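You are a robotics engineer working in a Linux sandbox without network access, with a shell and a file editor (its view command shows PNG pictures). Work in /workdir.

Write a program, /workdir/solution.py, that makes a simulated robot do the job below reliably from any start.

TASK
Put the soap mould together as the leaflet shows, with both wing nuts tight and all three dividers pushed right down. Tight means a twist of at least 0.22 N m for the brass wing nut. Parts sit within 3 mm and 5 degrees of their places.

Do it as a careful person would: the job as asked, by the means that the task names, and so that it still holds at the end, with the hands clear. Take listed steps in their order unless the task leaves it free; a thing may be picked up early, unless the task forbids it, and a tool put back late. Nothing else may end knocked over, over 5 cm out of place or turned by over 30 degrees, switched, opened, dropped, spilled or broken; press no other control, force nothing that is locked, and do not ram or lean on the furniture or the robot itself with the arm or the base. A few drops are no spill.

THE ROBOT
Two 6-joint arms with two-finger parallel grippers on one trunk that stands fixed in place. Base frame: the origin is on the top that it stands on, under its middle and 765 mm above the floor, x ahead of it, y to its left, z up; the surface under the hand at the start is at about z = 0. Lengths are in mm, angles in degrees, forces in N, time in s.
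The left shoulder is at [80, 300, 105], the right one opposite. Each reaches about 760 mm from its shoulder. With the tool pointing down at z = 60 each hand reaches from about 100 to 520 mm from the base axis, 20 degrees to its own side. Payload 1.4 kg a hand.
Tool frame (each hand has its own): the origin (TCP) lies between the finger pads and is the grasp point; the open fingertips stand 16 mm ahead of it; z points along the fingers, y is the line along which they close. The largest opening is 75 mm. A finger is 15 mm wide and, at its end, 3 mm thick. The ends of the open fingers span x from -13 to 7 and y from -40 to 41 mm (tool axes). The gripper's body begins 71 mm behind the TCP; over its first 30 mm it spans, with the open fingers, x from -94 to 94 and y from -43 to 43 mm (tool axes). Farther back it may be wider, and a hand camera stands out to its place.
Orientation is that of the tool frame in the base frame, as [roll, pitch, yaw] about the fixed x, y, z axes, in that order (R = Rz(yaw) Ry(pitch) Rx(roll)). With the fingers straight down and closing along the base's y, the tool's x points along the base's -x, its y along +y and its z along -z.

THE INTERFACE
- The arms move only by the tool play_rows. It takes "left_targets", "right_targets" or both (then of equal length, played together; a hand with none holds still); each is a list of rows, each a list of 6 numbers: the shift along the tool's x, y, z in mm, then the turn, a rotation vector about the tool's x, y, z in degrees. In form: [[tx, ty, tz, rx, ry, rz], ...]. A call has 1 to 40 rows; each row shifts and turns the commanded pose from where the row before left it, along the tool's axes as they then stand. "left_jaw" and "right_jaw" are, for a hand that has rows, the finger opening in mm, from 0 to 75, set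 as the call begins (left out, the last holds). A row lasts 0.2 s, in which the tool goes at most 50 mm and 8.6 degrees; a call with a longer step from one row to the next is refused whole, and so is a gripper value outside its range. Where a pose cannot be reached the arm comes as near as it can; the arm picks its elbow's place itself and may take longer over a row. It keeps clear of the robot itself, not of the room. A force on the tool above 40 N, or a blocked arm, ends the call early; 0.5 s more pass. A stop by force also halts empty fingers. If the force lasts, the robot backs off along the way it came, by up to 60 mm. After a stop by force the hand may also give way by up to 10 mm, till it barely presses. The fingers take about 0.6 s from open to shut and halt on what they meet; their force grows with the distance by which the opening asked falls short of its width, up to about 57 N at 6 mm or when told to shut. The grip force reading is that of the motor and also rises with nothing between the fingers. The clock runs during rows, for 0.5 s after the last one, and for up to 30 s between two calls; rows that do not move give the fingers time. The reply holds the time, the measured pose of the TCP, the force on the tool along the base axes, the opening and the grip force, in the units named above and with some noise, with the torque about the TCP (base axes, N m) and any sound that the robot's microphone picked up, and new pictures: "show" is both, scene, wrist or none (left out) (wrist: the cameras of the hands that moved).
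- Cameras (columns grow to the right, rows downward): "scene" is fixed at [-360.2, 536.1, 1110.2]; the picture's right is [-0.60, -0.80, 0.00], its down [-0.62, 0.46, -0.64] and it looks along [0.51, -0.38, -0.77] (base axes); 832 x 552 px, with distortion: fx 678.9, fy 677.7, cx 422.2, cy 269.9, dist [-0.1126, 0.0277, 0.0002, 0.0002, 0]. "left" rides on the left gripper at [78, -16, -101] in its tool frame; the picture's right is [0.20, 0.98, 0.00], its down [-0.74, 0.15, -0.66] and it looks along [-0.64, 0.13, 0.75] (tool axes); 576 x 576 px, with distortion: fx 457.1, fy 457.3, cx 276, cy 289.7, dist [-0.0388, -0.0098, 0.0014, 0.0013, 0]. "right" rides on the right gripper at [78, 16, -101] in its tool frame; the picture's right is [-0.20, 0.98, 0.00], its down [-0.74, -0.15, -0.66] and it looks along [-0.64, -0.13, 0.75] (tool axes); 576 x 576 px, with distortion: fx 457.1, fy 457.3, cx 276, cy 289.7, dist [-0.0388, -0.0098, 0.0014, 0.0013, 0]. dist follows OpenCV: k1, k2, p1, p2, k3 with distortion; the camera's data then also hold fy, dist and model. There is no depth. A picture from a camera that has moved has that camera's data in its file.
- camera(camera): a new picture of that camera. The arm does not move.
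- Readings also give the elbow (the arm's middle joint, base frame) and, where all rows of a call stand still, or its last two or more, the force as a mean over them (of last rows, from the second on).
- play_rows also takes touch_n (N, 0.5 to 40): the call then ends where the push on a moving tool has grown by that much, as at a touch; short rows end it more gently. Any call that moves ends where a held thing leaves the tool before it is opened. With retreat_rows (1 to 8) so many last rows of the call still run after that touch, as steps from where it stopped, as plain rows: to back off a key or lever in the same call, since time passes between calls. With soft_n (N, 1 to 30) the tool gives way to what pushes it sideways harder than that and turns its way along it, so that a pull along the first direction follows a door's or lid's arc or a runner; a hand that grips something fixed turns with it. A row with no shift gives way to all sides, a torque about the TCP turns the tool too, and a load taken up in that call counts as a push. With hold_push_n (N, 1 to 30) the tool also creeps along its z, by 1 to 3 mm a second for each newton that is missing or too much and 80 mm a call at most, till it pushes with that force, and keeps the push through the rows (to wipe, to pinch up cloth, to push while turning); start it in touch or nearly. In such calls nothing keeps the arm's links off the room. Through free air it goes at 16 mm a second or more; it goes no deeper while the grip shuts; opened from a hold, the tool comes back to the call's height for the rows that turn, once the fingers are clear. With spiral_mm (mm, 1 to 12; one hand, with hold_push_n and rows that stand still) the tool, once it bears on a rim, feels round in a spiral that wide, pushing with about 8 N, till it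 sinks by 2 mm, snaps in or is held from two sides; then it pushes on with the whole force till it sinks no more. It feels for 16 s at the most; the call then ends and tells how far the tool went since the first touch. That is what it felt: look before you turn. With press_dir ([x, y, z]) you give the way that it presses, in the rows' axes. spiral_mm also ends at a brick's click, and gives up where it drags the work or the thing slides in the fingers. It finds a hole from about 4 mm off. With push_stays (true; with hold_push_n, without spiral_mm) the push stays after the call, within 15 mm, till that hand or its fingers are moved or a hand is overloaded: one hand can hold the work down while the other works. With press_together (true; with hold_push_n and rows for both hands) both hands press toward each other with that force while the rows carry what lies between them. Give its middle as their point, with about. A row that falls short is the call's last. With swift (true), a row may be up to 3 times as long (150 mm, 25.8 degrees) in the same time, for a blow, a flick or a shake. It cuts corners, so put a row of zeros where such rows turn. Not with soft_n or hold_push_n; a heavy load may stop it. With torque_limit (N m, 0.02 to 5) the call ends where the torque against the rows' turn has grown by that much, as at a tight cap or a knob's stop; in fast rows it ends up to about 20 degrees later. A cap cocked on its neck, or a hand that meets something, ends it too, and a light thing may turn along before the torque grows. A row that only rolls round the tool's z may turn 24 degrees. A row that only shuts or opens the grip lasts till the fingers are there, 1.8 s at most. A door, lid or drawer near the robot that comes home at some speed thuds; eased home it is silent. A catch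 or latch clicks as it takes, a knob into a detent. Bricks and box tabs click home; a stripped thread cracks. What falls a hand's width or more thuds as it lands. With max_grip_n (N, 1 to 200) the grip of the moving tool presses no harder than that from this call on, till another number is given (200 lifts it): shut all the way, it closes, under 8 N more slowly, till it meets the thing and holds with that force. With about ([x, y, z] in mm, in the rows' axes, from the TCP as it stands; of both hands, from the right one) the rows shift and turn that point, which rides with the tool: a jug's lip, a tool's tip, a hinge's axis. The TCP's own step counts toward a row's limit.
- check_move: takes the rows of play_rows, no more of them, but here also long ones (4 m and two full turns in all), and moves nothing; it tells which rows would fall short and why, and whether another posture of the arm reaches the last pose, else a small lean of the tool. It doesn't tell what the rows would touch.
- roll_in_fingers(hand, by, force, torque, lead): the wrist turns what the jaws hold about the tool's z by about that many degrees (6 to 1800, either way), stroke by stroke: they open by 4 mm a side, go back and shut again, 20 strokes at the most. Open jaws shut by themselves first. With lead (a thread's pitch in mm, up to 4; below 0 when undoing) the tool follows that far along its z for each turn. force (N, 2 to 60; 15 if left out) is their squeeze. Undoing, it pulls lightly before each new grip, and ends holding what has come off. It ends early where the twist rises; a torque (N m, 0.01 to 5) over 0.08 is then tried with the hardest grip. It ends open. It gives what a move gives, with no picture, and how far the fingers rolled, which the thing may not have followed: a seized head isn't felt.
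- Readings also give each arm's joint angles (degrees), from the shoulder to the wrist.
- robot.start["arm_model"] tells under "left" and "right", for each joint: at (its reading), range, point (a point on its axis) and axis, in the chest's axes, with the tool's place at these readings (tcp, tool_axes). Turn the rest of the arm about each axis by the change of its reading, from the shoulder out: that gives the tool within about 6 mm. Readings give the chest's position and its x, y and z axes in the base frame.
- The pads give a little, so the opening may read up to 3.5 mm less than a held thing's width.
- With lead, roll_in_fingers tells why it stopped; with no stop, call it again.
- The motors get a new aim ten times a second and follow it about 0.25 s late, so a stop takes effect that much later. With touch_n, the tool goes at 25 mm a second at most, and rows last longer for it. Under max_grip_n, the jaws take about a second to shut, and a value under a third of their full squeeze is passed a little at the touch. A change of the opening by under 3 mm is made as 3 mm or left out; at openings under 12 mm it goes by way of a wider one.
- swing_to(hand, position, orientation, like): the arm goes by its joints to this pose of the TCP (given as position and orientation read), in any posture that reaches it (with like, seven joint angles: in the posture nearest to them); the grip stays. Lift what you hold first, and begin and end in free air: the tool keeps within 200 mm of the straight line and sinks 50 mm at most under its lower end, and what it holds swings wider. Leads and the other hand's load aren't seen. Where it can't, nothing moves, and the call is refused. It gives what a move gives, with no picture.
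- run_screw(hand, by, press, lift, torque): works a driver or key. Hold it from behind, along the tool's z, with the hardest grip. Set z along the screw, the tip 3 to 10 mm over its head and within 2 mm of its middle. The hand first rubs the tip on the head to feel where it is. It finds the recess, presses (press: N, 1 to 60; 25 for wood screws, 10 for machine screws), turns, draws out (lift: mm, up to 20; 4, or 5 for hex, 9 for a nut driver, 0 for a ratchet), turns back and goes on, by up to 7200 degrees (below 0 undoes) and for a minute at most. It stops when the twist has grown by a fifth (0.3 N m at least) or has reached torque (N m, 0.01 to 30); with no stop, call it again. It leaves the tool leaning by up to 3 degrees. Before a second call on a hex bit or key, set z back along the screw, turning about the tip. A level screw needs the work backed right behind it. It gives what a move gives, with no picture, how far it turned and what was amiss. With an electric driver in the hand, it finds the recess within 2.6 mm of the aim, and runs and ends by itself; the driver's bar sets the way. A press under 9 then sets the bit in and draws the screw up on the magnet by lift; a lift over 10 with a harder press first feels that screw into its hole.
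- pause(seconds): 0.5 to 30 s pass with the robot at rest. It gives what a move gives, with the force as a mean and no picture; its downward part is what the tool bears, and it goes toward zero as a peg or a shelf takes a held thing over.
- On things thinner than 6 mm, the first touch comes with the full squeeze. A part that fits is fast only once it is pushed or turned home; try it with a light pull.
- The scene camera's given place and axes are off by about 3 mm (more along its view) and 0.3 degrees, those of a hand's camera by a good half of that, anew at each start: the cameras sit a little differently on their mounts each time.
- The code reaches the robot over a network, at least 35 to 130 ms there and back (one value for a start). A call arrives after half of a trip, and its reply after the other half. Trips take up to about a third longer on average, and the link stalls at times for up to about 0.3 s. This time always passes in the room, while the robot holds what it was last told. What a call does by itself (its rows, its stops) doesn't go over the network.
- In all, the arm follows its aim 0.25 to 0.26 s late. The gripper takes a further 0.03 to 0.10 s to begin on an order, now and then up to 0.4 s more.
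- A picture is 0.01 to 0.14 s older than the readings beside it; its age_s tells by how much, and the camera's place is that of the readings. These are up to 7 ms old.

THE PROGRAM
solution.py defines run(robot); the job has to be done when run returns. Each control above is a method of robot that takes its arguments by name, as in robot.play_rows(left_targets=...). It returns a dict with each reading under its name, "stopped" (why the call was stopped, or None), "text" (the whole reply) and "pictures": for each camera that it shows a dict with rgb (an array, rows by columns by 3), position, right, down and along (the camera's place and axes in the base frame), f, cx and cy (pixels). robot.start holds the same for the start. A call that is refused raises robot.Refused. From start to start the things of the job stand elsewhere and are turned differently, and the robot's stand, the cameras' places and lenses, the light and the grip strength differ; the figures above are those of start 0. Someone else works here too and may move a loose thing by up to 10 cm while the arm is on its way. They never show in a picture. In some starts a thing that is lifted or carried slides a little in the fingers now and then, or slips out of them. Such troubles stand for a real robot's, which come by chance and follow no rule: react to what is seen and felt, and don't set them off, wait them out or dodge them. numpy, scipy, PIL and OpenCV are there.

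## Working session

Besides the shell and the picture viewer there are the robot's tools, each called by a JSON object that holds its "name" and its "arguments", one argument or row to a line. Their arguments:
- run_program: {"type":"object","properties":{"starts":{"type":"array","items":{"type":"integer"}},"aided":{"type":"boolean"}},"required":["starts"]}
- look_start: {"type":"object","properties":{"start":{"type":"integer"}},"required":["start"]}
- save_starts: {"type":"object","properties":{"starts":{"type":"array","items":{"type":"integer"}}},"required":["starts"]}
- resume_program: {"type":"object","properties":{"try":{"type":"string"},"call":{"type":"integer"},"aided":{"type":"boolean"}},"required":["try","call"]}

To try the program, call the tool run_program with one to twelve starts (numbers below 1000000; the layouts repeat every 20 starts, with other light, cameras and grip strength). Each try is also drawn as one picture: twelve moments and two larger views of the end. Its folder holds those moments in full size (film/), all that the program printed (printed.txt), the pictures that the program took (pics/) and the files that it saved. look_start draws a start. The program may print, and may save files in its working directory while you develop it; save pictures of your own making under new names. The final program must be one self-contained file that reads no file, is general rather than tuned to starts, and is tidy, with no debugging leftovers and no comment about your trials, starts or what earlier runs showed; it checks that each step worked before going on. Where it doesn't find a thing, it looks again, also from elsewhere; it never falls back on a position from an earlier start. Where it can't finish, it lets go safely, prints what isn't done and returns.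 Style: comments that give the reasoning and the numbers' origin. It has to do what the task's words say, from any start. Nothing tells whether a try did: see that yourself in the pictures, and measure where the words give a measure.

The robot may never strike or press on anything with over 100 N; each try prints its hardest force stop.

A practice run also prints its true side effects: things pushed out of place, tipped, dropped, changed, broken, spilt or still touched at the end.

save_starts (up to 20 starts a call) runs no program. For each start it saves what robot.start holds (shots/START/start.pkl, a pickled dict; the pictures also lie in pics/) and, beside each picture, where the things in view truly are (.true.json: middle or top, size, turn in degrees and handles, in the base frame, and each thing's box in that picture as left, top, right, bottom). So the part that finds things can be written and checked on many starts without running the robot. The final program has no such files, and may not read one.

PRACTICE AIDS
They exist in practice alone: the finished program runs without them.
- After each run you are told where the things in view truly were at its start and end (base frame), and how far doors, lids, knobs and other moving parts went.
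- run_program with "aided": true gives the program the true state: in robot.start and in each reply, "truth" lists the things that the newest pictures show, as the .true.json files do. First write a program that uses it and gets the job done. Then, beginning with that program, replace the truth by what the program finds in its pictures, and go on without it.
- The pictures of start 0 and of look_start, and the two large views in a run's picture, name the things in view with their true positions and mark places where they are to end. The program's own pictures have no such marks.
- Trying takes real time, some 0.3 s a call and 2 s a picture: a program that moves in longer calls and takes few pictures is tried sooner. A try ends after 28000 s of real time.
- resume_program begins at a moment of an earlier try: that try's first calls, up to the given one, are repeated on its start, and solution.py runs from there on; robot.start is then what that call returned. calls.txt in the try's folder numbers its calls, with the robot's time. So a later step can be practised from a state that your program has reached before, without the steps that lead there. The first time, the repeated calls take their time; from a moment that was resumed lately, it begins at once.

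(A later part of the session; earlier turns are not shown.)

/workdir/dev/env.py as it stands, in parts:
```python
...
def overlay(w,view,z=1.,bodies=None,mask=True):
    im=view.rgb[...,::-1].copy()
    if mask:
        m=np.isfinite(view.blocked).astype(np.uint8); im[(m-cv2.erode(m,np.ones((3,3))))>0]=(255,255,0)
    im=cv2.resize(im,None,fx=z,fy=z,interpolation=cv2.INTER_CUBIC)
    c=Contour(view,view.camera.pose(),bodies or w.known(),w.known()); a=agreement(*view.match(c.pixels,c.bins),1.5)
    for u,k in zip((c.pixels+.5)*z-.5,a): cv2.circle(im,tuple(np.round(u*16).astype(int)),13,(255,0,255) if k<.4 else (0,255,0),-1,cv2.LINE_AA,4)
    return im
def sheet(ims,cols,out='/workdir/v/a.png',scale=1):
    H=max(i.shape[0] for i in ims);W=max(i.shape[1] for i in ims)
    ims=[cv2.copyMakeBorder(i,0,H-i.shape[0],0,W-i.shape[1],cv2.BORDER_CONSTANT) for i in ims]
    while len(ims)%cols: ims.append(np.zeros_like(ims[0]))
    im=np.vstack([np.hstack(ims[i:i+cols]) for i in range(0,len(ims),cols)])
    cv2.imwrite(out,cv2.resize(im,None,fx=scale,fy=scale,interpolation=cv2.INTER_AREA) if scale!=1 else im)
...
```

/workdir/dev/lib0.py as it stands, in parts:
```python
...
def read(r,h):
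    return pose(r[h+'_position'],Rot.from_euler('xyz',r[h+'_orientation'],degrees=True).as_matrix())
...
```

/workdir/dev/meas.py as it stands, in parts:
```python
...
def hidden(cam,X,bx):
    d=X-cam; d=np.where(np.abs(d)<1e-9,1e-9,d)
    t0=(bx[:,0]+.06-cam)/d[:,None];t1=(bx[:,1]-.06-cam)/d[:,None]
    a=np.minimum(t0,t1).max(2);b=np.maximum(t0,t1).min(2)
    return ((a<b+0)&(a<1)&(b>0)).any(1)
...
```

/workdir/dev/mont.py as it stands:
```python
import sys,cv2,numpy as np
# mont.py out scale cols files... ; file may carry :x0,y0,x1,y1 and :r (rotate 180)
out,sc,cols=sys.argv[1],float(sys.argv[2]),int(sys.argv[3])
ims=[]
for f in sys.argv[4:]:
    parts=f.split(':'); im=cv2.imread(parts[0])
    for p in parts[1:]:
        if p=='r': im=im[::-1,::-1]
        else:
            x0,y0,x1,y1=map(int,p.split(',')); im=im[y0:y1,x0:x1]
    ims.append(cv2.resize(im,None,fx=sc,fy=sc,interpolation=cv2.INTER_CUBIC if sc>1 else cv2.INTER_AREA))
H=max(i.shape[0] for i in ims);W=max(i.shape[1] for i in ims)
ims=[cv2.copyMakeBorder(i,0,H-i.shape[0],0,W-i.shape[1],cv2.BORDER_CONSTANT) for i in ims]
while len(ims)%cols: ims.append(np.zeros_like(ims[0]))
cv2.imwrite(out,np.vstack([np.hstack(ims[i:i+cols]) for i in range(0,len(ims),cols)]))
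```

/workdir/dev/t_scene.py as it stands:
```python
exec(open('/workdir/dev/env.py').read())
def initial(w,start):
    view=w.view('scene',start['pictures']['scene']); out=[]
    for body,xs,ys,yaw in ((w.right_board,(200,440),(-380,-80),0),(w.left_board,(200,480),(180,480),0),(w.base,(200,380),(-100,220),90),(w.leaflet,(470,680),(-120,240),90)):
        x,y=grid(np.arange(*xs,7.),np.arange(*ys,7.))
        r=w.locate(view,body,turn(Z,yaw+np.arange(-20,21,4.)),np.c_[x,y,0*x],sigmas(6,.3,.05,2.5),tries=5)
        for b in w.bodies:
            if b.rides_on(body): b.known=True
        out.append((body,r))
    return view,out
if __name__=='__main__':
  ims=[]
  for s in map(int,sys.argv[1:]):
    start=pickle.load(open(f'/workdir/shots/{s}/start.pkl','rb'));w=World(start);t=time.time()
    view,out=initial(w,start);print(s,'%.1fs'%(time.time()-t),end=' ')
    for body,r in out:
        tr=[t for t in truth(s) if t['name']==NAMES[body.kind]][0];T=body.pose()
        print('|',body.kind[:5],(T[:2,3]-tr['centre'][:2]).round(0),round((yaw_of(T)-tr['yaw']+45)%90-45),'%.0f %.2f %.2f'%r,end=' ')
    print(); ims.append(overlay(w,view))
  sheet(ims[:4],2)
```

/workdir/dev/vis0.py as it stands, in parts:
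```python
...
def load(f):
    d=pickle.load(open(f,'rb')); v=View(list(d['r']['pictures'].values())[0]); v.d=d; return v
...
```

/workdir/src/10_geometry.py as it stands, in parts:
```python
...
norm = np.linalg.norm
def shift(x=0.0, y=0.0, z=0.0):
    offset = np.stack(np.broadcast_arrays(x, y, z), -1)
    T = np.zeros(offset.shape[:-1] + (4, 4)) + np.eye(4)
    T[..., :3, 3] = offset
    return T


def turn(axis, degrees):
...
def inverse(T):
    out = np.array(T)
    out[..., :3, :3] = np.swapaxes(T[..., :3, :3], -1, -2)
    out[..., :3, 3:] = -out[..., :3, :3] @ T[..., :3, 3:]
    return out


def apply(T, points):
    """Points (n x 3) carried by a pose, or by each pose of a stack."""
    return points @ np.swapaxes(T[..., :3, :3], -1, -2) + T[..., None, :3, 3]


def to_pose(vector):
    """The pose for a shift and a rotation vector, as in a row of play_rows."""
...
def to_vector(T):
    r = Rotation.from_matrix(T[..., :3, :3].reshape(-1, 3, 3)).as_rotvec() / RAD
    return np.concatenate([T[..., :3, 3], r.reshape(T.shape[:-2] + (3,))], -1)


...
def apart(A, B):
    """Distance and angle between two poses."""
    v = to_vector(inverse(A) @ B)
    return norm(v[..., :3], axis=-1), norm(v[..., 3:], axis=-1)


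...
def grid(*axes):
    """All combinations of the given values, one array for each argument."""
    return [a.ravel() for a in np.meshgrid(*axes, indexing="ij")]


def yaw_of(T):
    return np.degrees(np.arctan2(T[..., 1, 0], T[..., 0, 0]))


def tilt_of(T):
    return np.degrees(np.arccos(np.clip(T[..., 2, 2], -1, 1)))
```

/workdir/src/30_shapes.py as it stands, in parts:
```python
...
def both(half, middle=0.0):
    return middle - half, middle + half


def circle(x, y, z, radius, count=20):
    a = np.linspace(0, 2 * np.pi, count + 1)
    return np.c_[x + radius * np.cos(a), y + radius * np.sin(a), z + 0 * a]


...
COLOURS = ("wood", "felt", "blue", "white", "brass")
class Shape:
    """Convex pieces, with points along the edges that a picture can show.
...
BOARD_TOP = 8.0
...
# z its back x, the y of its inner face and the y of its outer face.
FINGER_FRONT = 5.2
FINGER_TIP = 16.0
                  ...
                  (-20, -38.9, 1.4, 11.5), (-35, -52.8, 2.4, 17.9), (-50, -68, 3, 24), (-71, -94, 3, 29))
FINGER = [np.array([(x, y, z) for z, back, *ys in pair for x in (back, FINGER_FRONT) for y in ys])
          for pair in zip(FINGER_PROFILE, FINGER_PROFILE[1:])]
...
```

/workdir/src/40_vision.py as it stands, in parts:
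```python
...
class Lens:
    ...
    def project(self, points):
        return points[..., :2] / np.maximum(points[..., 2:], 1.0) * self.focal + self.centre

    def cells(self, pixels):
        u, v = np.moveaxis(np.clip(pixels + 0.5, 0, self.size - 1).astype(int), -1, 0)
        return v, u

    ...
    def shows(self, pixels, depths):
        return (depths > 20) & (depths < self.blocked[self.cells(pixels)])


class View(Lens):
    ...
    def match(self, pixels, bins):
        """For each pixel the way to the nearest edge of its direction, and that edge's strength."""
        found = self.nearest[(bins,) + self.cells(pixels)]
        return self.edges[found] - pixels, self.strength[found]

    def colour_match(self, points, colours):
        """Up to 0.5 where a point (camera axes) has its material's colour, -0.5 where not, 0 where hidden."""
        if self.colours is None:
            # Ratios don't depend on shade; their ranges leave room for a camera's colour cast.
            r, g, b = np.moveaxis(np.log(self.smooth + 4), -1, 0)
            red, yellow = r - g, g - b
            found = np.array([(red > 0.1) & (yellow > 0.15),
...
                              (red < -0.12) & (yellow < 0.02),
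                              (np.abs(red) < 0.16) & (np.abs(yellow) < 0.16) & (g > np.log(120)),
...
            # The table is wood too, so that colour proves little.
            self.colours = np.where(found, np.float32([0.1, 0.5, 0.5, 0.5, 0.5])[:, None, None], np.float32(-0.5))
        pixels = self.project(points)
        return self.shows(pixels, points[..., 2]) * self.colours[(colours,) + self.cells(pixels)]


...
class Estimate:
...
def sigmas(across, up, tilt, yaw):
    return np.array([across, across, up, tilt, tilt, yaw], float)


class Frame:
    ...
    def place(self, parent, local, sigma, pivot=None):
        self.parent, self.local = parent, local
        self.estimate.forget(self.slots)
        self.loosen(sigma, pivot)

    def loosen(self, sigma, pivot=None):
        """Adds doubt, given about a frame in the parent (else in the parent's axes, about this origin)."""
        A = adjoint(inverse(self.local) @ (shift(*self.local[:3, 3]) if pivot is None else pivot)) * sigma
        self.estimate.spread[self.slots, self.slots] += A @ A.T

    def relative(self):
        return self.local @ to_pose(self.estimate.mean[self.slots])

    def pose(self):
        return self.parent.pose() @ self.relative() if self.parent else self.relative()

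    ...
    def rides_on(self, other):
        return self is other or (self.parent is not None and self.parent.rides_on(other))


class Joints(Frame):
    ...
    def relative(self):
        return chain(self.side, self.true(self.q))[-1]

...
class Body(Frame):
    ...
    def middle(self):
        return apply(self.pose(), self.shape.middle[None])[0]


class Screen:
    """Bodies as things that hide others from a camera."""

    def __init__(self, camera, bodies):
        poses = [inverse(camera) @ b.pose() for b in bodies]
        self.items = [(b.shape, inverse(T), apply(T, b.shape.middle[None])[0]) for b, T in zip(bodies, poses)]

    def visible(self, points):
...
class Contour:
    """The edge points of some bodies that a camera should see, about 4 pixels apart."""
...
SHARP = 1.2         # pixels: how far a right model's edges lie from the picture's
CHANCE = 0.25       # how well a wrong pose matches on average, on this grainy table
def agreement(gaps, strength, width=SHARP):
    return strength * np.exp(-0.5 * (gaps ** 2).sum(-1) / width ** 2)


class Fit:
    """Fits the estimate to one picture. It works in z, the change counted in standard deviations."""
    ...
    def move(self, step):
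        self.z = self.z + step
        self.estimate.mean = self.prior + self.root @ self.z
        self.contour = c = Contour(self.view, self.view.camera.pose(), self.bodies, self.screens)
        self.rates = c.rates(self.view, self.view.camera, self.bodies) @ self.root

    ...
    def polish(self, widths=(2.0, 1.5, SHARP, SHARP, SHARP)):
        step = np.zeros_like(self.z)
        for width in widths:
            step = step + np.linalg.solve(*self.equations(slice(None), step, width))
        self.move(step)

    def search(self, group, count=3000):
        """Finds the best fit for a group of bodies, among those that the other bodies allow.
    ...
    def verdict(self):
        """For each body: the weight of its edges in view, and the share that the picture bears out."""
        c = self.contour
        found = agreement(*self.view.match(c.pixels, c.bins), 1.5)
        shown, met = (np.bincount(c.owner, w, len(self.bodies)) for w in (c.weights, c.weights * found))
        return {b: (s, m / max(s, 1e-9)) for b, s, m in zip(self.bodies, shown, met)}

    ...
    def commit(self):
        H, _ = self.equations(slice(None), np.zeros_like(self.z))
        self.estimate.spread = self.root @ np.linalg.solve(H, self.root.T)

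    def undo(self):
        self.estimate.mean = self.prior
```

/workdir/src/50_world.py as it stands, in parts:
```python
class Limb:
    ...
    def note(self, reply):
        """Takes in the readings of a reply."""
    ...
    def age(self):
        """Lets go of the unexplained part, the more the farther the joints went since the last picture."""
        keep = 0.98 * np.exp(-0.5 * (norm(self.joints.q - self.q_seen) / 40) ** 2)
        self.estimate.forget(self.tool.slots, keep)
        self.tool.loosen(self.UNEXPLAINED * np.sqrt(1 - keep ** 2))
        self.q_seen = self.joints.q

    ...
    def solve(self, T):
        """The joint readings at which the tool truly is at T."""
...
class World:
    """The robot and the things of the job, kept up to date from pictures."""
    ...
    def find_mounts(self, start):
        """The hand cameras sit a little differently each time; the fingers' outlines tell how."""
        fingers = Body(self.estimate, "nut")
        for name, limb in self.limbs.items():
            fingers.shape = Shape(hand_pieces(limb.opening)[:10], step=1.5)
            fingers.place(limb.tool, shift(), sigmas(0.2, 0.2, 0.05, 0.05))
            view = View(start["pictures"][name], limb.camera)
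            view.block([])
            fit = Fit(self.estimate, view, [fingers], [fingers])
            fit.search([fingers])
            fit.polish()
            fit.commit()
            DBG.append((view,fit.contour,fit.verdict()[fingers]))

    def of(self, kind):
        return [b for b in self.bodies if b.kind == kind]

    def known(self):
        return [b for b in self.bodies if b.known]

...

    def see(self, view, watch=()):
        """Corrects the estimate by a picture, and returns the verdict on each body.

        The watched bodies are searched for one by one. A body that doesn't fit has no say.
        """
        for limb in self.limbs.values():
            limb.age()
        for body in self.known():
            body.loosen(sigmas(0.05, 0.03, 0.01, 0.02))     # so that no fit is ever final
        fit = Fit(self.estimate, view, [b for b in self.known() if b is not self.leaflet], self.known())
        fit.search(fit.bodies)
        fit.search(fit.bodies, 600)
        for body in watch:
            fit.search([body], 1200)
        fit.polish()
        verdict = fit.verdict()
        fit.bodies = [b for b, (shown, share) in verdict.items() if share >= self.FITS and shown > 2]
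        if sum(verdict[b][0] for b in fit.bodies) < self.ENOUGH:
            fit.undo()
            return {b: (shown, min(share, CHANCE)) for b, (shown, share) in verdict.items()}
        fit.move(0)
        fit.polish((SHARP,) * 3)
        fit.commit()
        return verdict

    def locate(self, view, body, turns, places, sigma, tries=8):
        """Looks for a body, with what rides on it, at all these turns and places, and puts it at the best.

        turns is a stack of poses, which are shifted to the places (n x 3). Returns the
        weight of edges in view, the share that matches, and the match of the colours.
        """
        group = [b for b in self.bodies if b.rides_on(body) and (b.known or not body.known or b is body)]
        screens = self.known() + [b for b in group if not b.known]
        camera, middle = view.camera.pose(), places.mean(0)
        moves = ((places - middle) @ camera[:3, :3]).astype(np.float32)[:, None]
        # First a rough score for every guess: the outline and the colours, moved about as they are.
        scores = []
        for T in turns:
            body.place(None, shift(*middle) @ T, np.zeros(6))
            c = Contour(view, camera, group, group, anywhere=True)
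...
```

View /workdir/v/a.png

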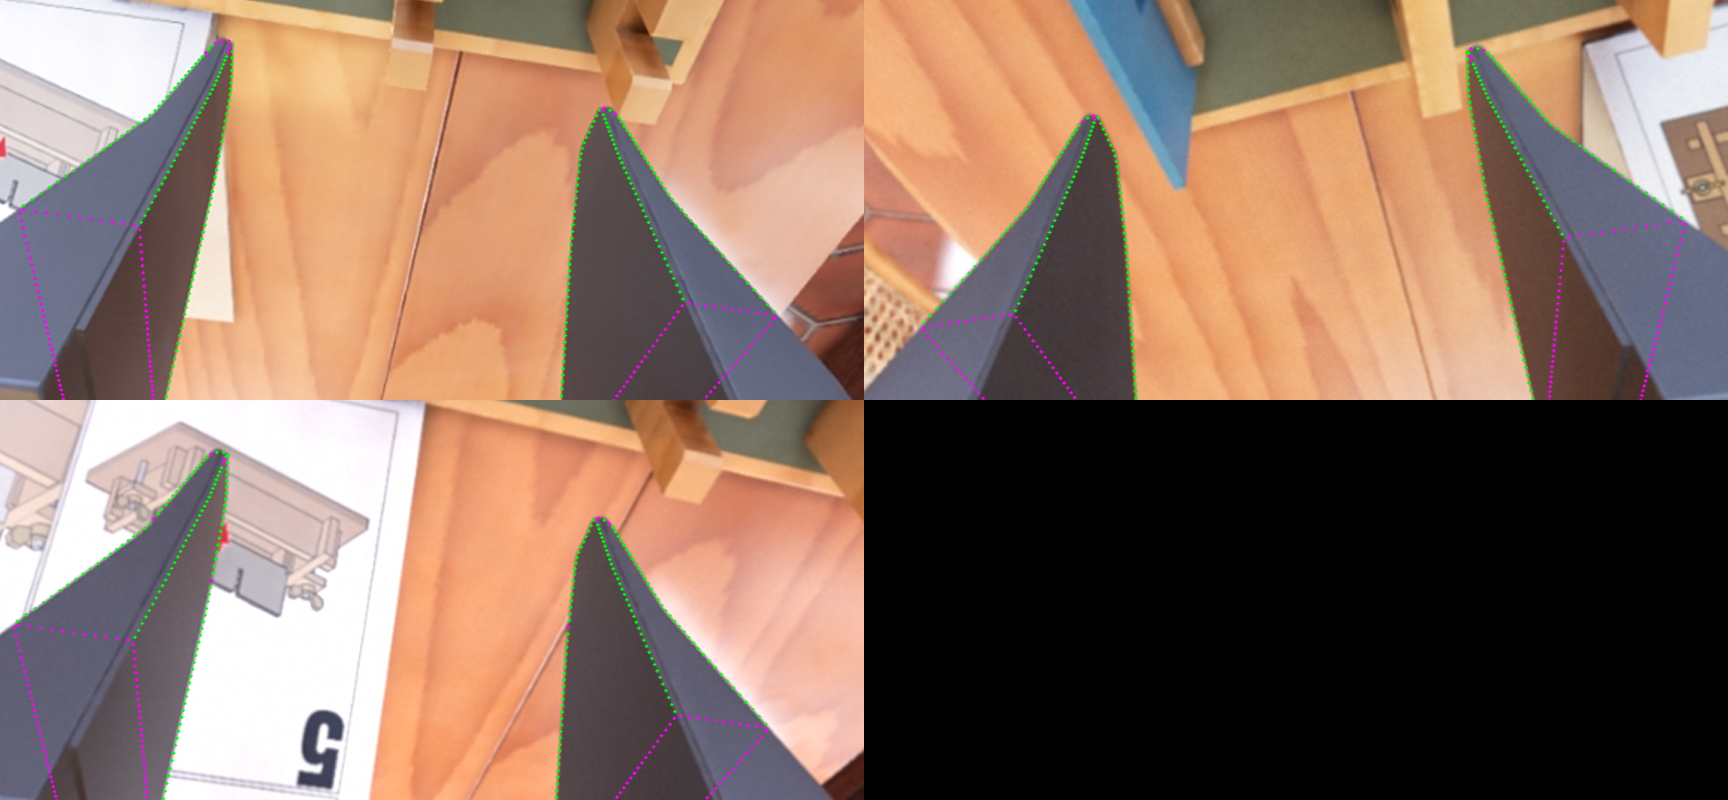

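```bash
cd /workdir && python3 - <<'EOF'
p='/workdir/src/30_shapes.py';s=open(p).read()
a=s.index('FINGER_FRONT =');b=s.index('FINGER = [')
s=s[:a]+'''FINGER_FRONT = 4.4
FINGER_TIP = 17.0
FINGER_PROFILE = ((FINGER_TIP, -6, 0.3, 1.8), (15, -9, 0.3, 3.5), (1, -21.4, 0.4, 6.2), (-9, -30.6, 1.1, 8),
                  (-19, -39.7, 1.7, 12), (-34, -53.6, 2.7, 18.4), (-50, -70, 3, 24), (-71, -94, 3, 29))
'''+s[b:]
open(p,'w').write(s)
p='/workdir/src/50_world.py';s=open(p).read()
s=s.replace("            DBG.append((view,fit.contour,fit.verdict()[fingers]))\n","")
s+='''    def spots(self, view, colour, height):
        """Middles of the patches of a colour that no known body explains, taken to lie at that height."""
        camera = view.camera.pose()
        mask = ((view.classes()[COLOURS.index(colour)] > 0) & np.isinf(view.blocked)).astype(np.uint8)
        for body in self.known():
            if COLOURS.index(colour) in body.shape.colours:
                points = apply(inverse(camera) @ body.pose(), body.shape.corners)
                if points[:, 2].min() > 20:
                    outline = cv2.convexHull(view.project(points).astype(np.int32))
                    cv2.fillConvexPoly(mask, outline, 0)
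                    cv2.polylines(mask, [outline], True, 0, 7)
        # Glints split a patch, so pieces within about 10 mm are joined.
        pixel = (camera[2, 3] - height) / view.focal[0] * 1.2
        size = int(10 / pixel) | 1
        count, labels = cv2.connectedComponents(cv2.dilate(mask, np.ones((size, size), np.uint8)))
        found = []
        for k in range(1, count):
            v, u = np.nonzero(mask * (labels == k))
            ray = camera[:3, :3] @ np.r_[((u.mean(), v.mean()) - view.centre) / view.focal, 1]
            depth = (height - camera[2, 3]) / min(ray[2], -1e-3)
            found.append((len(u) * (depth / view.focal[0]) ** 2, camera[:3, 3] + depth * ray))
        # A nut shows 200 to 700 mm^2, of which glints and shade may take most.
        return [place for area, place in sorted(found, key=lambda f: -f[0])
                if area > 40 and -50 < place[0] < 560 and abs(place[1]) < 620]

    def find_nut(self, name, picture, nut, near=None):
        """Looks for a nut at the brass patches of a picture. It may stand, lie, or lean on a board's rim."""
        nut.known = False
        view = self.view(name, picture, 1.0 if name == "scene" else 0.6)
        spots = self.spots(view, "brass", 15.0)
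        if near is not None:
            spots.sort(key=lambda spot: norm(spot - near))
        yaws, tilts = grid(np.arange(0, 360, 15.0), (0, 65, 90, 120, 180))
        turns = turn(Z, yaws) @ turn(X, tilts) @ shift(*-nut.shape.middle)
        turns = shift(z=-apply(turns, nut.shape.corners)[..., 2].min(1)) @ turns
        for spot in spots[:3]:
            x, y = grid(*[np.arange(-15, 15.1, 2.5)] * 2)
            places = np.c_[spot[0] + x, spot[1] + y, 0 * x]
            places[:, 2] = 0.7 * BOARD_TOP
            shown, share, colour = self.locate(view, nut, turns, places, sigmas(3, 3.5, 9, 9), tries=12)
            print("nut", spot.round(), round(shown), round(share, 2), round(colour, 2))
            if shown > self.ENOUGH and share > self.FITS and colour > -0.2:
                nut.known = True
                return True
        return False

'''
open(p,'w').write(s)
p='/workdir/src/40_vision.py';s=open(p).read()
a=s.index('    def colour_match');b=s.index('# -----',a)
s=s[:a]+'''    def classes(self):
        """For each of COLOURS a map: above 0 where the picture has that colour, else -0.5."""
        if self.colours is None:
            # Ratios don't depend on shade; their ranges leave room for a camera's colour cast.
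            r, g, b = np.moveaxis(np.log(self.smooth + 4), -1, 0)
            red, yellow = r - g, g - b
            found = np.array([(red > 0.1) & (yellow > 0.15),
                              (red < 0.15) & (red > -0.3) & (yellow > -0.02) & (yellow < 0.4) & (g < np.log(165)),
                              (red < -0.12) & (yellow < 0.02),
                              (np.abs(red) < 0.16) & (np.abs(yellow) < 0.16) & (g > np.log(120)),
                              (yellow > 0.45) & (yellow > 2 * red + 0.1)])
            # The table is wood too, so that colour proves little.
            self.colours = np.where(found, np.float32([0.1, 0.5, 0.5, 0.5, 0.5])[:, None, None], np.float32(-0.5))
        return self.colours

    def colour_match(self, points, colours):
        """How well points (camera axes) have their materials' colours; 0 where they are hidden."""
        pixels = self.project(points)
        return self.shows(pixels, points[..., 2]) * self.classes()[(colours,) + self.cells(pixels)]


'''+s[b:]
open(p,'w').write(s)
EOF
cat > dev/t6.py <<'EOF'
exec(open('/workdir/dev/t_scene.py').read().split("if __name__")[0])
run=sys.argv[1];start=pickle.load(open(f'/workdir/runs/{run}/start.pkl','rb'));w=World(start)
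view,out=initial(w,start); w.see(view)
for n in('left','right'): w.see(w.view(n,start['pictures'][n]))
logs=pickle.load(open(f'/workdir/runs/{run}/logs.pkl','rb'));ims=[];nims=[]
for f in sorted(glob.glob(f'/workdir/runs/{run}/[0-9]*.pkl')):
    d=pickle.load(open(f,'rb'));h=d['hand'];pic=d['r']['pictures'][h]
    for l in w.limbs.values(): l.note(d['last']['r'])
    l=w.limbs[h];T0=l.tool.pose();t=time.time();view=w.view(h,pic);v=w.see(view,[b for b in w.of('nut') if b.known]);dt=time.time()-t
    print(f.split('/')[-1][:-4],'%.1fs'%dt,'%.1f %.2f'%apart(T0,l.tool.pose()),' '.join('%s:%.0f/%.2f'%(b.kind[:2],*x) for b,x in v.items() if x[0]>8))
    if 'nut' in f:
        for nut in w.of('nut'):
            t=time.time();T0=nut.pose() if nut.known else None
            if w.find_nut(h,pic,nut,nut.middle() if nut.known else None):
                v=w.see(view,[nut]);print('   %.1fs'%(time.time()-t),nut.middle(),yaw_of(nut.pose()).round(),tilt_of(nut.pose()).round(),'%.0f %.2f'%v[nut])
        ims.append(overlay(w,view)[:400])
sheet(ims,2,sys.argv[2])
print([(t['centre'],t['yaw'],t['tilt']) for t in start['truth'] if 'nut' in t['name']][:2])
for b in w.bodies[:11]: print(b.kind,to_vector(b.relative()),end='; ')
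EOF
export OPENBLAS_NUM_THREADS=1; (python3 dev/t6.py 003_start2 v/a.png > /tmp/o1 2>&1 &  python3 dev/t6.py 003_start11 v/b.png > /tmp/o2 2>&1; wait); cat /tmp/o1; echo; tail -n +19 /tmp/o2
```

```text
01_lb 0.3s 1.5 0.35 ba:34/0.57 le:109/0.77 si:47/0.69 si:54/0.67 lo:46/0.62
02_lb 0.3s 2.5 1.00 ba:44/0.58 le:125/0.75 si:44/0.80 si:39/0.74 lo:68/0.70
03_lb 0.4s 1.5 0.30 le:108/0.76 si:39/0.83 si:57/0.67 lo:45/0.47
04_lb 0.3s 0.9 0.56 le:110/0.76 si:50/0.66 si:25/0.76 lo:70/0.78
05_lb 0.3s 0.6 0.19 le:78/0.73 si:33/0.78 si:36/0.71 lo:52/0.67
06_base 0.3s 2.1 0.88 ba:142/0.69 ri:44/0.68 en:35/0.63
07_base 0.3s 1.3 0.35 ba:91/0.66 le:56/0.70 lo:10/0.83
08_base 0.4s 0.8 0.33 ba:113/0.76 ri:41/0.77 en:12/0.67
09_base 0.4s 0.3 0.43 ba:76/0.78 ri:35/0.74 en:63/0.77 en:29/0.61
10_base 0.4s 0.8 0.04 ba:107/0.74 ri:58/0.65 en:41/0.74
11_base 0.3s 0.4 0.16 ba:130/0.66 ri:30/0.64 en:48/0.71 en:51/0.70
12_base 0.3s 0.6 0.10 ba:141/0.69 le:27/0.66 ri:52/0.59 en:77/0.67 en:16/0.65
13_end 0.4s 1.6 0.46 ba:52/0.70 ri:79/0.65 en:91/0.78 en:33/0.76 sh:18/0.83 sh:18/0.85
14_end 0.3s 0.4 0.25 ba:51/0.57 ri:69/0.60 en:99/0.71 en:50/0.71 sh:16/0.73 sh:21/0.82
15_rb 0.3s 3.0 0.44 ba:23/0.58 ri:96/0.69 en:60/0.75 en:95/0.74 sh:29/0.78
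16_rb 0.3s 1.0 0.54 ba:23/0.81 ri:68/0.67 en:83/0.77 en:60/0.80 sh:17/0.75
17_rb 0.3s 0.9 0.43 ba:52/0.80 ri:55/0.66 en:61/0.73 en:75/0.78
18_rb 0.3s 1.4 0.30 ri:100/0.69 en:49/0.81 en:88/0.74 sh:20/0.79 sh:32/0.79
19_rb 0.3s 1.3 0.27 ri:69/0.78 en:22/0.87 sh:38/0.77 sh:38/0.77
20_rb 0.3s 0.4 0.17 ri:68/0.79 en:47/0.81 sh:33/0.78 sh:16/0.73
21_nut 0.3s 1.1 0.04 ba:47/0.65 ri:115/0.63 en:84/0.75 en:71/0.63 sh:12/0.63
nut [ 245. -157.   15.] 30 0.77 0.33
   0.9s [ 244.26 -157.97   16.83] -86.0 2.0 50 0.70
nut [ 216. -254.   15.] 28 0.63 -0.01
   1.0s [ 219.15 -257.02   13.04] -34.0 92.0 47 0.60
22_nut 0.3s 1.2 0.13 ba:82/0.70 ri:37/0.67 en:38/0.76 en:25/0.89 nu:45/0.70
nut [ 244. -157.   15.] 28 0.82 0.08
   0.9s [ 243.68 -156.6    16.8 ] -87.0 2.0 45 0.79
23_nut 0.3s 1.3 0.34 ri:125/0.69 en:66/0.75 sh:30/0.81 sh:28/0.78 nu:47/0.67
nut [ 245. -157.   15.] 30 0.74 0.2
   0.9s [ 244.69 -156.76   17.3 ] 94.0 0.0 46 0.72
nut [ 220. -255.   15.] 31 0.65 0.24
   1.0s [ 220.42 -254.91   14.42] -35.0 100.0 52 0.57
24_nut 0.4s 1.4 0.31 ba:48/0.73 ri:88/0.65 en:26/0.75 en:27/0.79 sh:29/0.84 nu:32/0.61 nu:54/0.43
nut [ 244. -161.   15.] 20 0.56 -0.03
   0.8s [ 244.35 -155.54   17.09] -87.0 1.0 32 0.62
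nut [ 223. -256.   15.] 33 0.6 0.16
   0.9s [ 219.84 -252.31   12.4 ] -34.0 101.0 48 0.56
25_base 0.3s 0.9 0.26 ba:131/0.73 le:47/0.75 lo:14/0.68
26_base 0.3s 2.1 0.25 ba:106/0.64 ri:54/0.59 en:23/0.54
27_base 0.3s 1.5 0.11 ba:118/0.79 le:39/0.71 si:11/0.45 lo:15/0.79
28_base 0.3s 0.9 0.35 ba:78/0.79 le:41/0.69 si:13/0.94 si:12/0.68 lo:37/0.73
29_base 0.3s 0.5 0.11 ba:81/0.78 le:56/0.73 si:43/0.66 si:33/0.64 lo:40/0.80
30_base 0.3s 0.3 0.17 ba:105/0.67 le:53/0.72 si:14/0.91 si:12/0.86 lo:42/0.77
31_base 0.3s 0.7 0.14 ba:121/0.64 le:56/0.66 si:27/0.72 si:21/0.76 lo:50/0.72
32_long 0.4s 1.4 0.32 ba:25/0.57 le:75/0.71 si:39/0.72 si:27/0.61 lo:61/0.80
33_long 0.3s 1.1 0.04 ba:35/0.59 le:78/0.68 si:53/0.72 si:45/0.59 lo:68/0.75
[([238.0, -157.0, 20.0], -87.0, 0), ([212.0, -254.0, 17.0], -36.0, 90)]
base [312.05  55.78  -0.52   0.06  -0.02  90.88]; left board [337.64 336.71   0.27   0.04  -0.     0.89]; right board [ 343.21 -216.41    0.16   -0.11    0.01    3.93]; leaflet [585.97  56.08  -0.    -0.01   0.    91.29]; side [ 0.06  0.16  8.02  0.05 -0.   -0.03]; side [ 0.22 70.23  7.9   0.01  0.   -0.01]; end [40.13 75.18  8.12 -0.03  0.03  0.01]; end [40.19  5.11  8.03  0.01  0.04  0.03]; long [  0.04 -69.97   8.11   0.04   0.    -0.05]; short [-60.07 -78.22   7.98  -0.11   0.03   0.08]; short [ 65.21 -78.27   7.96  -0.12   0.    -0.02]; 
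19_rb 0.3s 1.0 0.30 ri:63/0.79 en:17/0.79 sh:35/0.71 sh:38/0.78
20_rb 0.3s 0.4 0.11 ri:66/0.80 en:25/0.89 sh:33/0.83 sh:23/0.77
21_nut 0.3s 0.9 0.17 ba:43/0.61 ri:102/0.63 en:59/0.81 en:67/0.63
nut [ 237. -138.   15.] 32 0.68 0.28
   0.9s [ 237.73 -137.16   14.26] 62.0 89.0 51 0.63
nut [ 205. -211.   15.] 30 0.72 0.33
   0.9s [ 204.76 -209.69   16.54] 82.0 1.0 52 0.68
22_nut 0.4s 0.9 0.25 ba:81/0.77 ri:47/0.63 en:45/0.73 en:29/0.85 nu:55/0.58 nu:12/0.67
nut [ 237. -139.   15.] 30 0.66 0.2
   0.9s [ 237.08 -135.19   13.82] 63.0 95.0 48 0.70
nut [ 207. -190.   15.] 8 0.66 0.21
   0.9s [ 205.16 -208.19   16.61] 84.0 4.0 13 0.68
23_nut 0.4s 1.0 0.19 ri:147/0.69 en:33/0.79 en:63/0.79 sh:20/0.86 sh:23/0.69 nu:47/0.48 nu:54/0.65
nut [ 235. -134.   15.] 25 0.59 -0.01
   0.9s [ 239.31 -135.66   13.76] 62.0 90.0 43 0.62
nut [ 207. -209.   15.] 31 0.7 0.42
   0.9s [ 205.69 -208.55   17.15] 82.0 1.0 52 0.68
24_nut 0.4s 0.6 0.16 ba:52/0.78 ri:53/0.69 en:32/0.82 en:29/0.80 sh:21/0.86 nu:36/0.60 nu:44/0.73
nut [ 238. -137.   15.] 25 0.6 0.17
   0.8s [ 238.67 -133.21   13.66] 62.0 94.0 34 0.64
nut [ 206. -209.   15.] 26 0.81 -0.07
   1.0s [ 205.56 -206.76   16.42] -98.0 2.0 44 0.78
25_base 0.3s 1.0 0.54 ba:144/0.60 le:45/0.74 lo:9/0.67
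26_base 0.3s 1.9 0.55 ba:91/0.67 ri:43/0.68 en:13/0.64
27_base 0.3s 1.3 0.65 ba:128/0.66 le:35/0.71 lo:10/0.77
28_base 0.3s 2.0 0.62 ba:76/0.69 le:34/0.57 si:15/0.84 si:21/0.67 lo:31/0.78
29_base 0.3s 0.9 0.21 ba:95/0.60 le:44/0.73 si:39/0.65 si:26/0.69 lo:30/0.82
30_base 0.3s 0.4 0.12 ba:121/0.48 le:49/0.69 si:13/0.90 si:11/0.80 lo:40/0.79
31_base 0.3s 1.0 0.28 ba:133/0.43 le:55/0.64 si:26/0.72 si:20/0.67 lo:47/0.68
32_long 0.4s 2.4 0.55 ba:47/0.33 le:78/0.69 si:28/0.74 si:24/0.75 lo:58/0.82
33_long 0.4s 1.4 0.31 ba:46/0.37 le:77/0.71 si:51/0.67 si:43/0.65 lo:59/0.78
[([240.0, -138.0, 17.0], 62.0, 90), ([207.0, -209.0, 20.0], -98.0, 0)]
base [309.73  70.79  -0.16   0.16  -0.14  82.06]; left board [377.8  339.86  -0.03  -0.08   0.    -8.15]; right board [ 300.66 -211.48    0.02   -0.07    0.02   -7.93]; leaflet [643.41 126.78   0.    -0.    -0.    70.86]; side [ 0.04  0.05  7.86 -0.01 -0.01  0.02]; side [ 0.03 70.15  7.74  0.04 -0.01  0.01]; end [40.12 75.21  8.16  0.04  0.04  0.06]; end [40.17  5.04  8.07  0.03  0.03  0.  ]; long [  0.08 -69.81   8.06   0.1    0.01   0.  ]; short [-60.11 -78.22   8.01  -0.11   0.03   0.05]; short [ 65.05 -78.15   7.98  -0.03  -0.    -0.01]; 
```

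```bash
cd /workdir && head -18 /tmp/o2; python3 dev/mont.py v/c.png 1.5 1 v/a.png:0,0,1152,300 v/b.png:0,0,1152,300
```

```text
01_lb 0.5s 0.4 0.16 ba:17/0.50 le:105/0.77 si:46/0.79 si:67/0.76 lo:23/0.81
02_lb 0.5s 0.8 0.32 ba:24/0.11 le:125/0.79 si:49/0.79 si:32/0.82 lo:67/0.79
03_lb 0.4s 0.7 0.26 le:93/0.78 si:40/0.84 si:34/0.79 lo:35/0.76
04_lb 0.3s 0.5 0.74 ba:13/0.18 le:109/0.84 si:46/0.76 si:44/0.74 lo:66/0.83
05_lb 0.3s 0.4 0.17 ba:17/0.08 le:75/0.75 si:29/0.76 si:34/0.77 lo:51/0.81
06_base 0.3s 6.0 0.93 ba:144/0.77 le:10/0.10 ri:54/0.75 en:38/0.63
07_base 0.3s 1.3 0.32 ba:86/0.74 le:48/0.32 lo:29/0.16
08_base 0.4s 1.0 0.42 ba:112/0.76 ri:34/0.83
09_base 0.4s 0.3 0.31 ba:91/0.81 ri:45/0.74 en:78/0.77 en:36/0.52
10_base 0.4s 0.3 0.04 ba:120/0.74 ri:43/0.76 en:31/0.75 en:18/0.74
11_base 0.5s 0.1 0.14 ba:131/0.71 ri:36/0.70 en:78/0.75 en:33/0.65
12_base 0.4s 0.4 0.15 ba:140/0.68 le:33/0.48 ri:43/0.62 en:43/0.70
13_end 0.4s 1.9 0.40 ba:44/0.61 ri:80/0.69 en:90/0.77 en:37/0.76 sh:15/0.78 sh:21/0.86
14_end 0.3s 1.7 0.12 ba:49/0.61 ri:76/0.60 en:93/0.74 en:63/0.74 sh:16/0.74 sh:13/0.88
15_rb 0.3s 1.6 0.53 ba:21/0.60 ri:92/0.71 en:67/0.79 en:94/0.77 sh:30/0.78
16_rb 0.3s 0.8 0.49 ba:23/0.70 ri:67/0.64 en:82/0.77 en:65/0.82 sh:9/0.71
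17_rb 0.3s 0.4 0.20 ba:57/0.81 ri:56/0.65 en:63/0.72 en:76/0.77
18_rb 0.3s 0.8 0.24 ri:93/0.70 en:45/0.85 en:90/0.78 sh:14/0.78 sh:30/0.77
```

View /workdir/v/c.png

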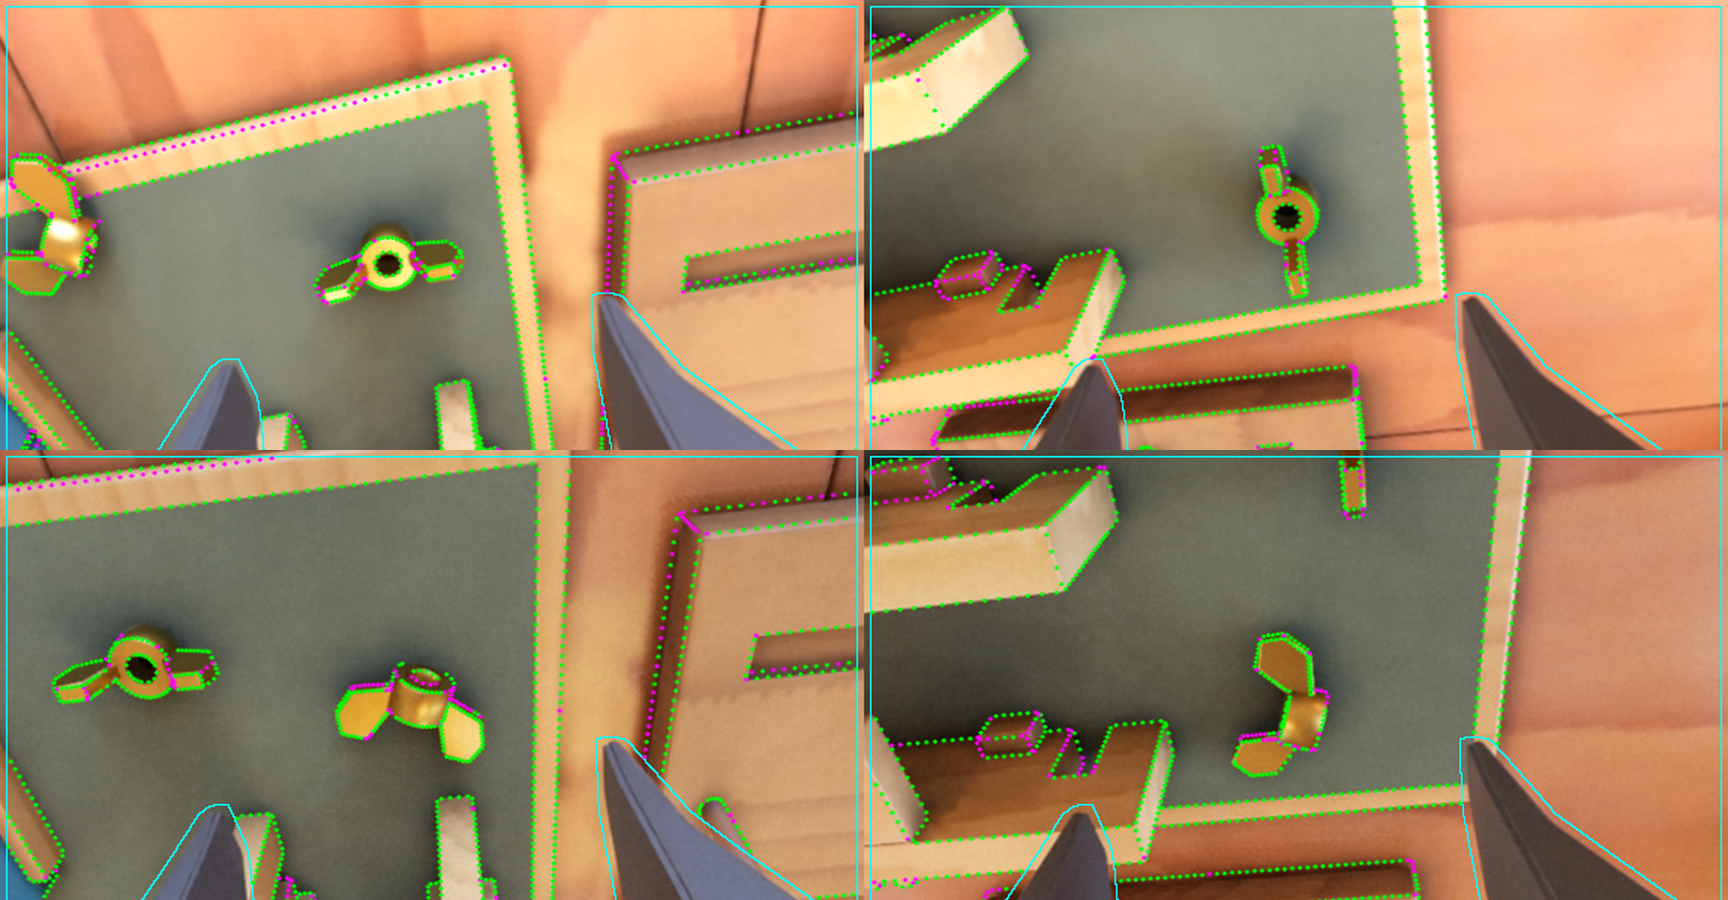

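```bash
cd /workdir && python3 - <<'EOF'
p='/workdir/src/50_world.py';s=open(p).read()
a=s.index('    def see(');b=s.index('    def locate(')
s=s[:a]+'''    def see(self, view, watch=()):
        """Corrects the estimate by a picture, and returns the verdict on each body.

        The watched bodies are searched for one by one. A body that doesn't fit has no say.
        """
        for limb in self.limbs.values():
            limb.age()
        for body in self.known():
            body.loosen(sigmas(0.1, 0.05, 0.015, 0.03))     # so that no fit is ever final
        bodies = [b for b in self.known() if b is not self.leaflet or view.camera is self.overview]
        for healing in (False, True):
            fit = Fit(self.estimate, view, bodies, self.known())
            fit.search(bodies)
            fit.search(bodies, 600)
            for body in watch:
                fit.search([b for b in bodies if b.rides_on(body)], 1200)
            fit.polish()
            verdict = fit.verdict()
            # What stands free and fits badly in plain view may have been nudged: doubt it, and fit again.
            nudged = [b for b, (shown, share) in verdict.items()
                      if b.parent is None and shown > 4 * self.ENOUGH and share < self.FITS + 0.1]
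            if healing or not nudged or view.camera is self.overview:
                break
            fit.undo()
            for body in nudged:
                body.loosen(sigmas(4, 0.3, 0.1, 1.5))
            watch = list(watch) + nudged
        # A glimpse of a vaguely known body matches too easily to be believed.
        fit.bodies = [b for b, (shown, share) in verdict.items()
                      if share >= self.FITS and shown > (3 if b.doubt() < 2 or b in watch else 4 * self.ENOUGH)]
        if sum(verdict[b][0] for b in fit.bodies) < self.ENOUGH:
            fit.undo()
            return {b: (shown, min(share, CHANCE)) for b, (shown, share) in verdict.items()}
        fit.move(0)
        fit.polish((SHARP,) * 3)
        fit.commit()
        return verdict

'''+s[b:]
s=s.replace('''            print("nut", spot.round(), round(shown), round(share, 2), round(colour, 2))\n''','')
open(p,'w').write(s)
p='/workdir/src/40_vision.py';s=open(p).read()
s=s.replace('''        return apply(self.pose(), self.shape.middle[None])[0]
''','''        return apply(self.pose(), self.shape.middle[None])[0]

    def doubt(self):
        """In mm: how well its place is known if all else were known exactly."""
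        spread, own = self.estimate.spread, np.zeros(Estimate.SIZE, bool)
        own[self.slots] = True
        link = spread[own][:, ~own]
        left = spread[own][:, own] - link @ np.linalg.solve(spread[~own][:, ~own] + 1e-6 * np.eye((~own).sum()), link.T)
        return np.sqrt(np.diag(left)[:3].max().clip(0))
''')
open(p,'w').write(s)
EOF
cat > dev/shapefit.py <<'EOF'
exec(open('/workdir/dev/env.py').read())
import copy
def refit(make,p0,items,steps=(.4,.4,.2,.2,.1,.1),free=None):
    """items: list of (views=[(view,camera pose)], pose, dofs); maximise mean agreement"""
    p=np.array(p0,float)
    class B:
        def __init__(s,sh,T): s.shape=sh;s.T=T
        def pose(s): return s.T
    def sc1(sh,it,T):
        a=b=0
        for v,C in it[0]:
            bd=B(sh,T);c=Contour(v,C,[bd],[bd]+it[3]);g,st=v.match(c.pixels,c.bins);a+=c.weights@(agreement(g,st,1.)+agreement(g,st,2.)-.6);b+=c.weights.sum()
        return a,b
    def total(sh): 
        r=np.sum([sc1(sh,it,it[1]) for it in items],0);return r[0]/r[1]**.7
    for step in steps:
        sh=make(p)
        for it in items:
            for rep in range(2):
              for k in it[2]:
                d=np.zeros(6);d[k]=step*(1 if k<3 else 50/sh.radius)
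                c=[it[1],it[1]@to_pose(d),it[1]@to_pose(-d)];r=np.array([sc1(sh,it,T) for T in c]);it[1]=c[int(np.argmax(r[:,0]/r[:,1]**.7))]
        best=total(sh)
        for k in (free or range(len(p))):
            for s in(1,-1):
                q=p.copy();q[k]+=s*step;t=total(make(q))
                if t>best: best=t;p=q;break
        print(round(best,2),p.round(1),flush=True)
    return p
EOF
cat > dev/t7.py <<'EOF'
exec(open('/workdir/dev/shapefit.py').read())
exec(open('/workdir/dev/t_scene.py').read().split("if __name__")[0].split('\n',1)[1])
NI=[];BI=[]
for run in('003_start2','003_start11'):
    start=pickle.load(open(f'/workdir/runs/{run}/start.pkl','rb'));w=World(start)
    view,out=initial(w,start); w.see(view)
    for n in('left','right'): w.see(w.view(n,start['pictures'][n]))
    nv=[];bv=[];sh=[];NP=[]
    for f in sorted(glob.glob(f'/workdir/runs/{run}/[0-9]*.pkl')):
        d=pickle.load(open(f,'rb'));h=d['hand'];pic=d['r']['pictures'][h]
        for l in w.limbs.values(): l.note(d['last']['r'])
        view=w.view(h,pic);v=w.see(view);sh.append('%.2f'%v[w.base][1])
        if 'nut' in f:
            nv.append((view,inverse(w.right_board.pose())@view.camera.pose()))
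            if not NP:
                for nut in w.of('nut'): w.find_nut(h,pic,nut);NP.append(inverse(w.right_board.pose())@nut.pose())
                for nut in w.of('nut'): nut.known=False
        if 'base' in f and len(sh)%2: bv.append([[(view,view.camera.pose())],w.base.pose(),range(6),[]])
    print(*sh)
    for T in NP:
        up=tilt_of(T)<20
        if up: T=shift(*T[:2,3],8)@turn(Z,yaw_of(T))
        else: T=shift(z=17-T[2,3])@T
        NI.append([nv,T,(0,1,5) if up else range(6),[]])
    BI+=bv
def nut(p):
    wing=[(7.9,p[5])]+list(p[6:14].reshape(4,2))+[(7.9,p[14])]
    wings=[np.array([(s*r,y,z) for r,z in wing for y in both(p[4])]) for s in(-1,1)]
    return Shape([np.vstack([circle(0,0,0,p[0])[:-1],circle(0,0,p[2],p[1])[:-1]])]+wings,[(circle(0,0,p[2],p[3],12),UP),(circle(0,0,0,p[3],12),(0,0,-1))],step=1.5)
if sys.argv[1]=='nut':
    p=refit(nut,[9,9,11,4.3,2,5,19.8,8.7,23,16.7,20.3,23,12.3,22.8,12.3],NI,(.5,.5,.3,.3,.3,.2,.2,.1,.1))
    for it in NI: print(it[1][:3,3],tilt_of(it[1]))
    ims=[]
    class B:
        def __init__(s,sh,T): s.shape=sh;s.T=T
        def pose(s): return s.T
    for it in NI:
        for v,C in it[0]:
            b=B(nut(p),it[1]);c=Contour(v,C,[b],[b])
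            if len(c.pixels)<60: continue
            m=c.pixels.mean(0).astype(int)-60;im=cv2.warpAffine(v.rgb[...,::-1].copy(),np.float32([[3,0,-3*m[0]],[0,3,-3*m[1]]]),(360,360),flags=cv2.INTER_CUBIC)
            for u in (c.pixels-m)*3: cv2.circle(im,tuple(np.round(u*16).astype(int)),18,(255,0,255),-1,cv2.LINE_AA,4)
            ims.append(im)
    sheet(ims[:10],5)
else:
    def base(p):
        gy,gw,gl,gd,bx,by,top,sx,sr,st,lx,ly,bot=p
        groove,upper=both(gw,gy),(20-gd,20)
        ring=lambda x,y,z:np.array([(x*a,y*b,z) for a,b in((1,1),(-1,1),(-1,-1),(1,-1),(1,1))])
        pieces=[box(both(bx),both(by),(bot,20-gd)),box(both(bx),both(groove[0]),upper)]
        for s in(-1,1):
            pieces+=[box(both(bx),(s*groove[1],s*by),upper),rod(s*sx,0,sr,(20,st))]+[box((t*gl,t*bx),(s*groove[0],s*groove[1]),upper) for t in(-1,1)]
        return Shape(pieces)
    refit(base,[51.2,6.35,120.9,4,140,85,20,122.3,3.9,91,0,0,0],BI,(.4,.4,.4,.2,.2,.2,.1,.1),[1,2,3,4,5,7,8,9,12])
EOF
export OPENBLAS_NUM_THREADS=1; (python3 dev/t7.py nut > /tmp/o1 2>&1 &  python3 dev/t7.py base > /tmp/o2 2>&1; wait); cat /tmp/o1; tail -n +3 /tmp/o2
```

```text
0.58 0.58 0.00 0.42 0.87 0.69 0.66 0.76 0.78 0.74 0.66 0.69 0.70 0.57 0.59 0.80 0.80 0.00 0.00 0.00 0.66 0.70 0.87 0.73 0.73 0.64 0.79 0.79 0.78 0.67 0.63 0.58 0.59
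0.69 0.77 0.00 0.60 0.72 0.77 0.74 0.76 0.80 0.74 0.71 0.68 0.61 0.61 0.60 0.71 0.81 0.00 0.00 0.00 0.62 0.77 0.82 0.78 0.70 0.67 0.71 0.77 0.76 0.65 0.62 0.60 0.53
3.71 [ 9.   8.5 11.   4.3  2.   4.5 20.3  8.2 22.5 16.7 20.3 22.5 12.3 22.3 12.8]
4.49 [ 8.5  9.  11.   4.3  2.   4.  19.8  8.2 22.5 16.2 19.8 22.5 12.3 21.8 12.8]
4.9 [ 8.5  9.  11.   4.3  2.3  4.  19.5  8.5 22.5 15.9 20.1 22.5 12.  21.5 12.8]
4.91 [ 8.5  9.  11.   4.3  2.3  4.  19.5  8.5 22.5 15.9 19.8 22.5 12.  21.5 12.8]
4.93 [ 8.5  9.  11.   4.3  2.3  4.  19.5  8.5 22.5 15.9 19.8 22.5 12.  21.8 12.8]
4.98 [ 8.5  9.  11.   4.3  2.3  4.  19.5  8.5 22.5 15.7 20.  22.5 12.  21.8 13. ]
5.0 [ 8.5  9.  11.   4.3  2.3  4.  19.5  8.5 22.7 15.7 20.  22.5 12.  21.8 13. ]
5.06 [ 8.5  9.  11.   4.3  2.3  4.  19.5  8.5 22.7 15.7 20.  22.5 12.  21.8 13. ]
5.06 [ 8.5  9.  11.   4.3  2.3  4.  19.5  8.5 22.7 15.7 20.  22.5 12.  21.8 13. ]
[-95.42  65.14   8.  ] 0.0
[-119.72  -21.43   16.45] 90.27882219688038
[-83.25  69.37  16.55] 89.07880843332123
[-95.31  -9.97   8.  ] 0.0
7.2 [ 51.2   6.4 120.9   3.6 139.6  85.   20.  122.3   3.9  91.    0.    0.    0.4]
7.29 [ 51.2   6.4 120.9   3.2 139.6  84.6  20.  122.3   3.9  91.    0.    0.    0.8]
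7.35 [ 51.2   6.4 120.9   3.2 139.6  84.6  20.  122.3   3.9  91.    0.    0.    0.8]
7.43 [ 51.2   6.4 120.9   3.2 139.6  84.6  20.  122.3   3.9  91.    0.    0.    0.8]
7.44 [ 51.2   6.4 120.9   3.2 139.6  84.6  20.  122.3   3.9  91.    0.    0.    0.8]
7.44 [ 51.2   6.4 120.9   3.2 139.6  84.6  20.  122.3   3.9  91.    0.    0.    0.8]
7.47 [ 51.2   6.4 120.9   3.2 139.6  84.6  20.  122.4   3.9  91.    0.    0.    0.8]
7.5 [ 51.2   6.4 120.9   3.2 139.6  84.6  20.  122.4   3.9  91.    0.    0.    0.7]
```

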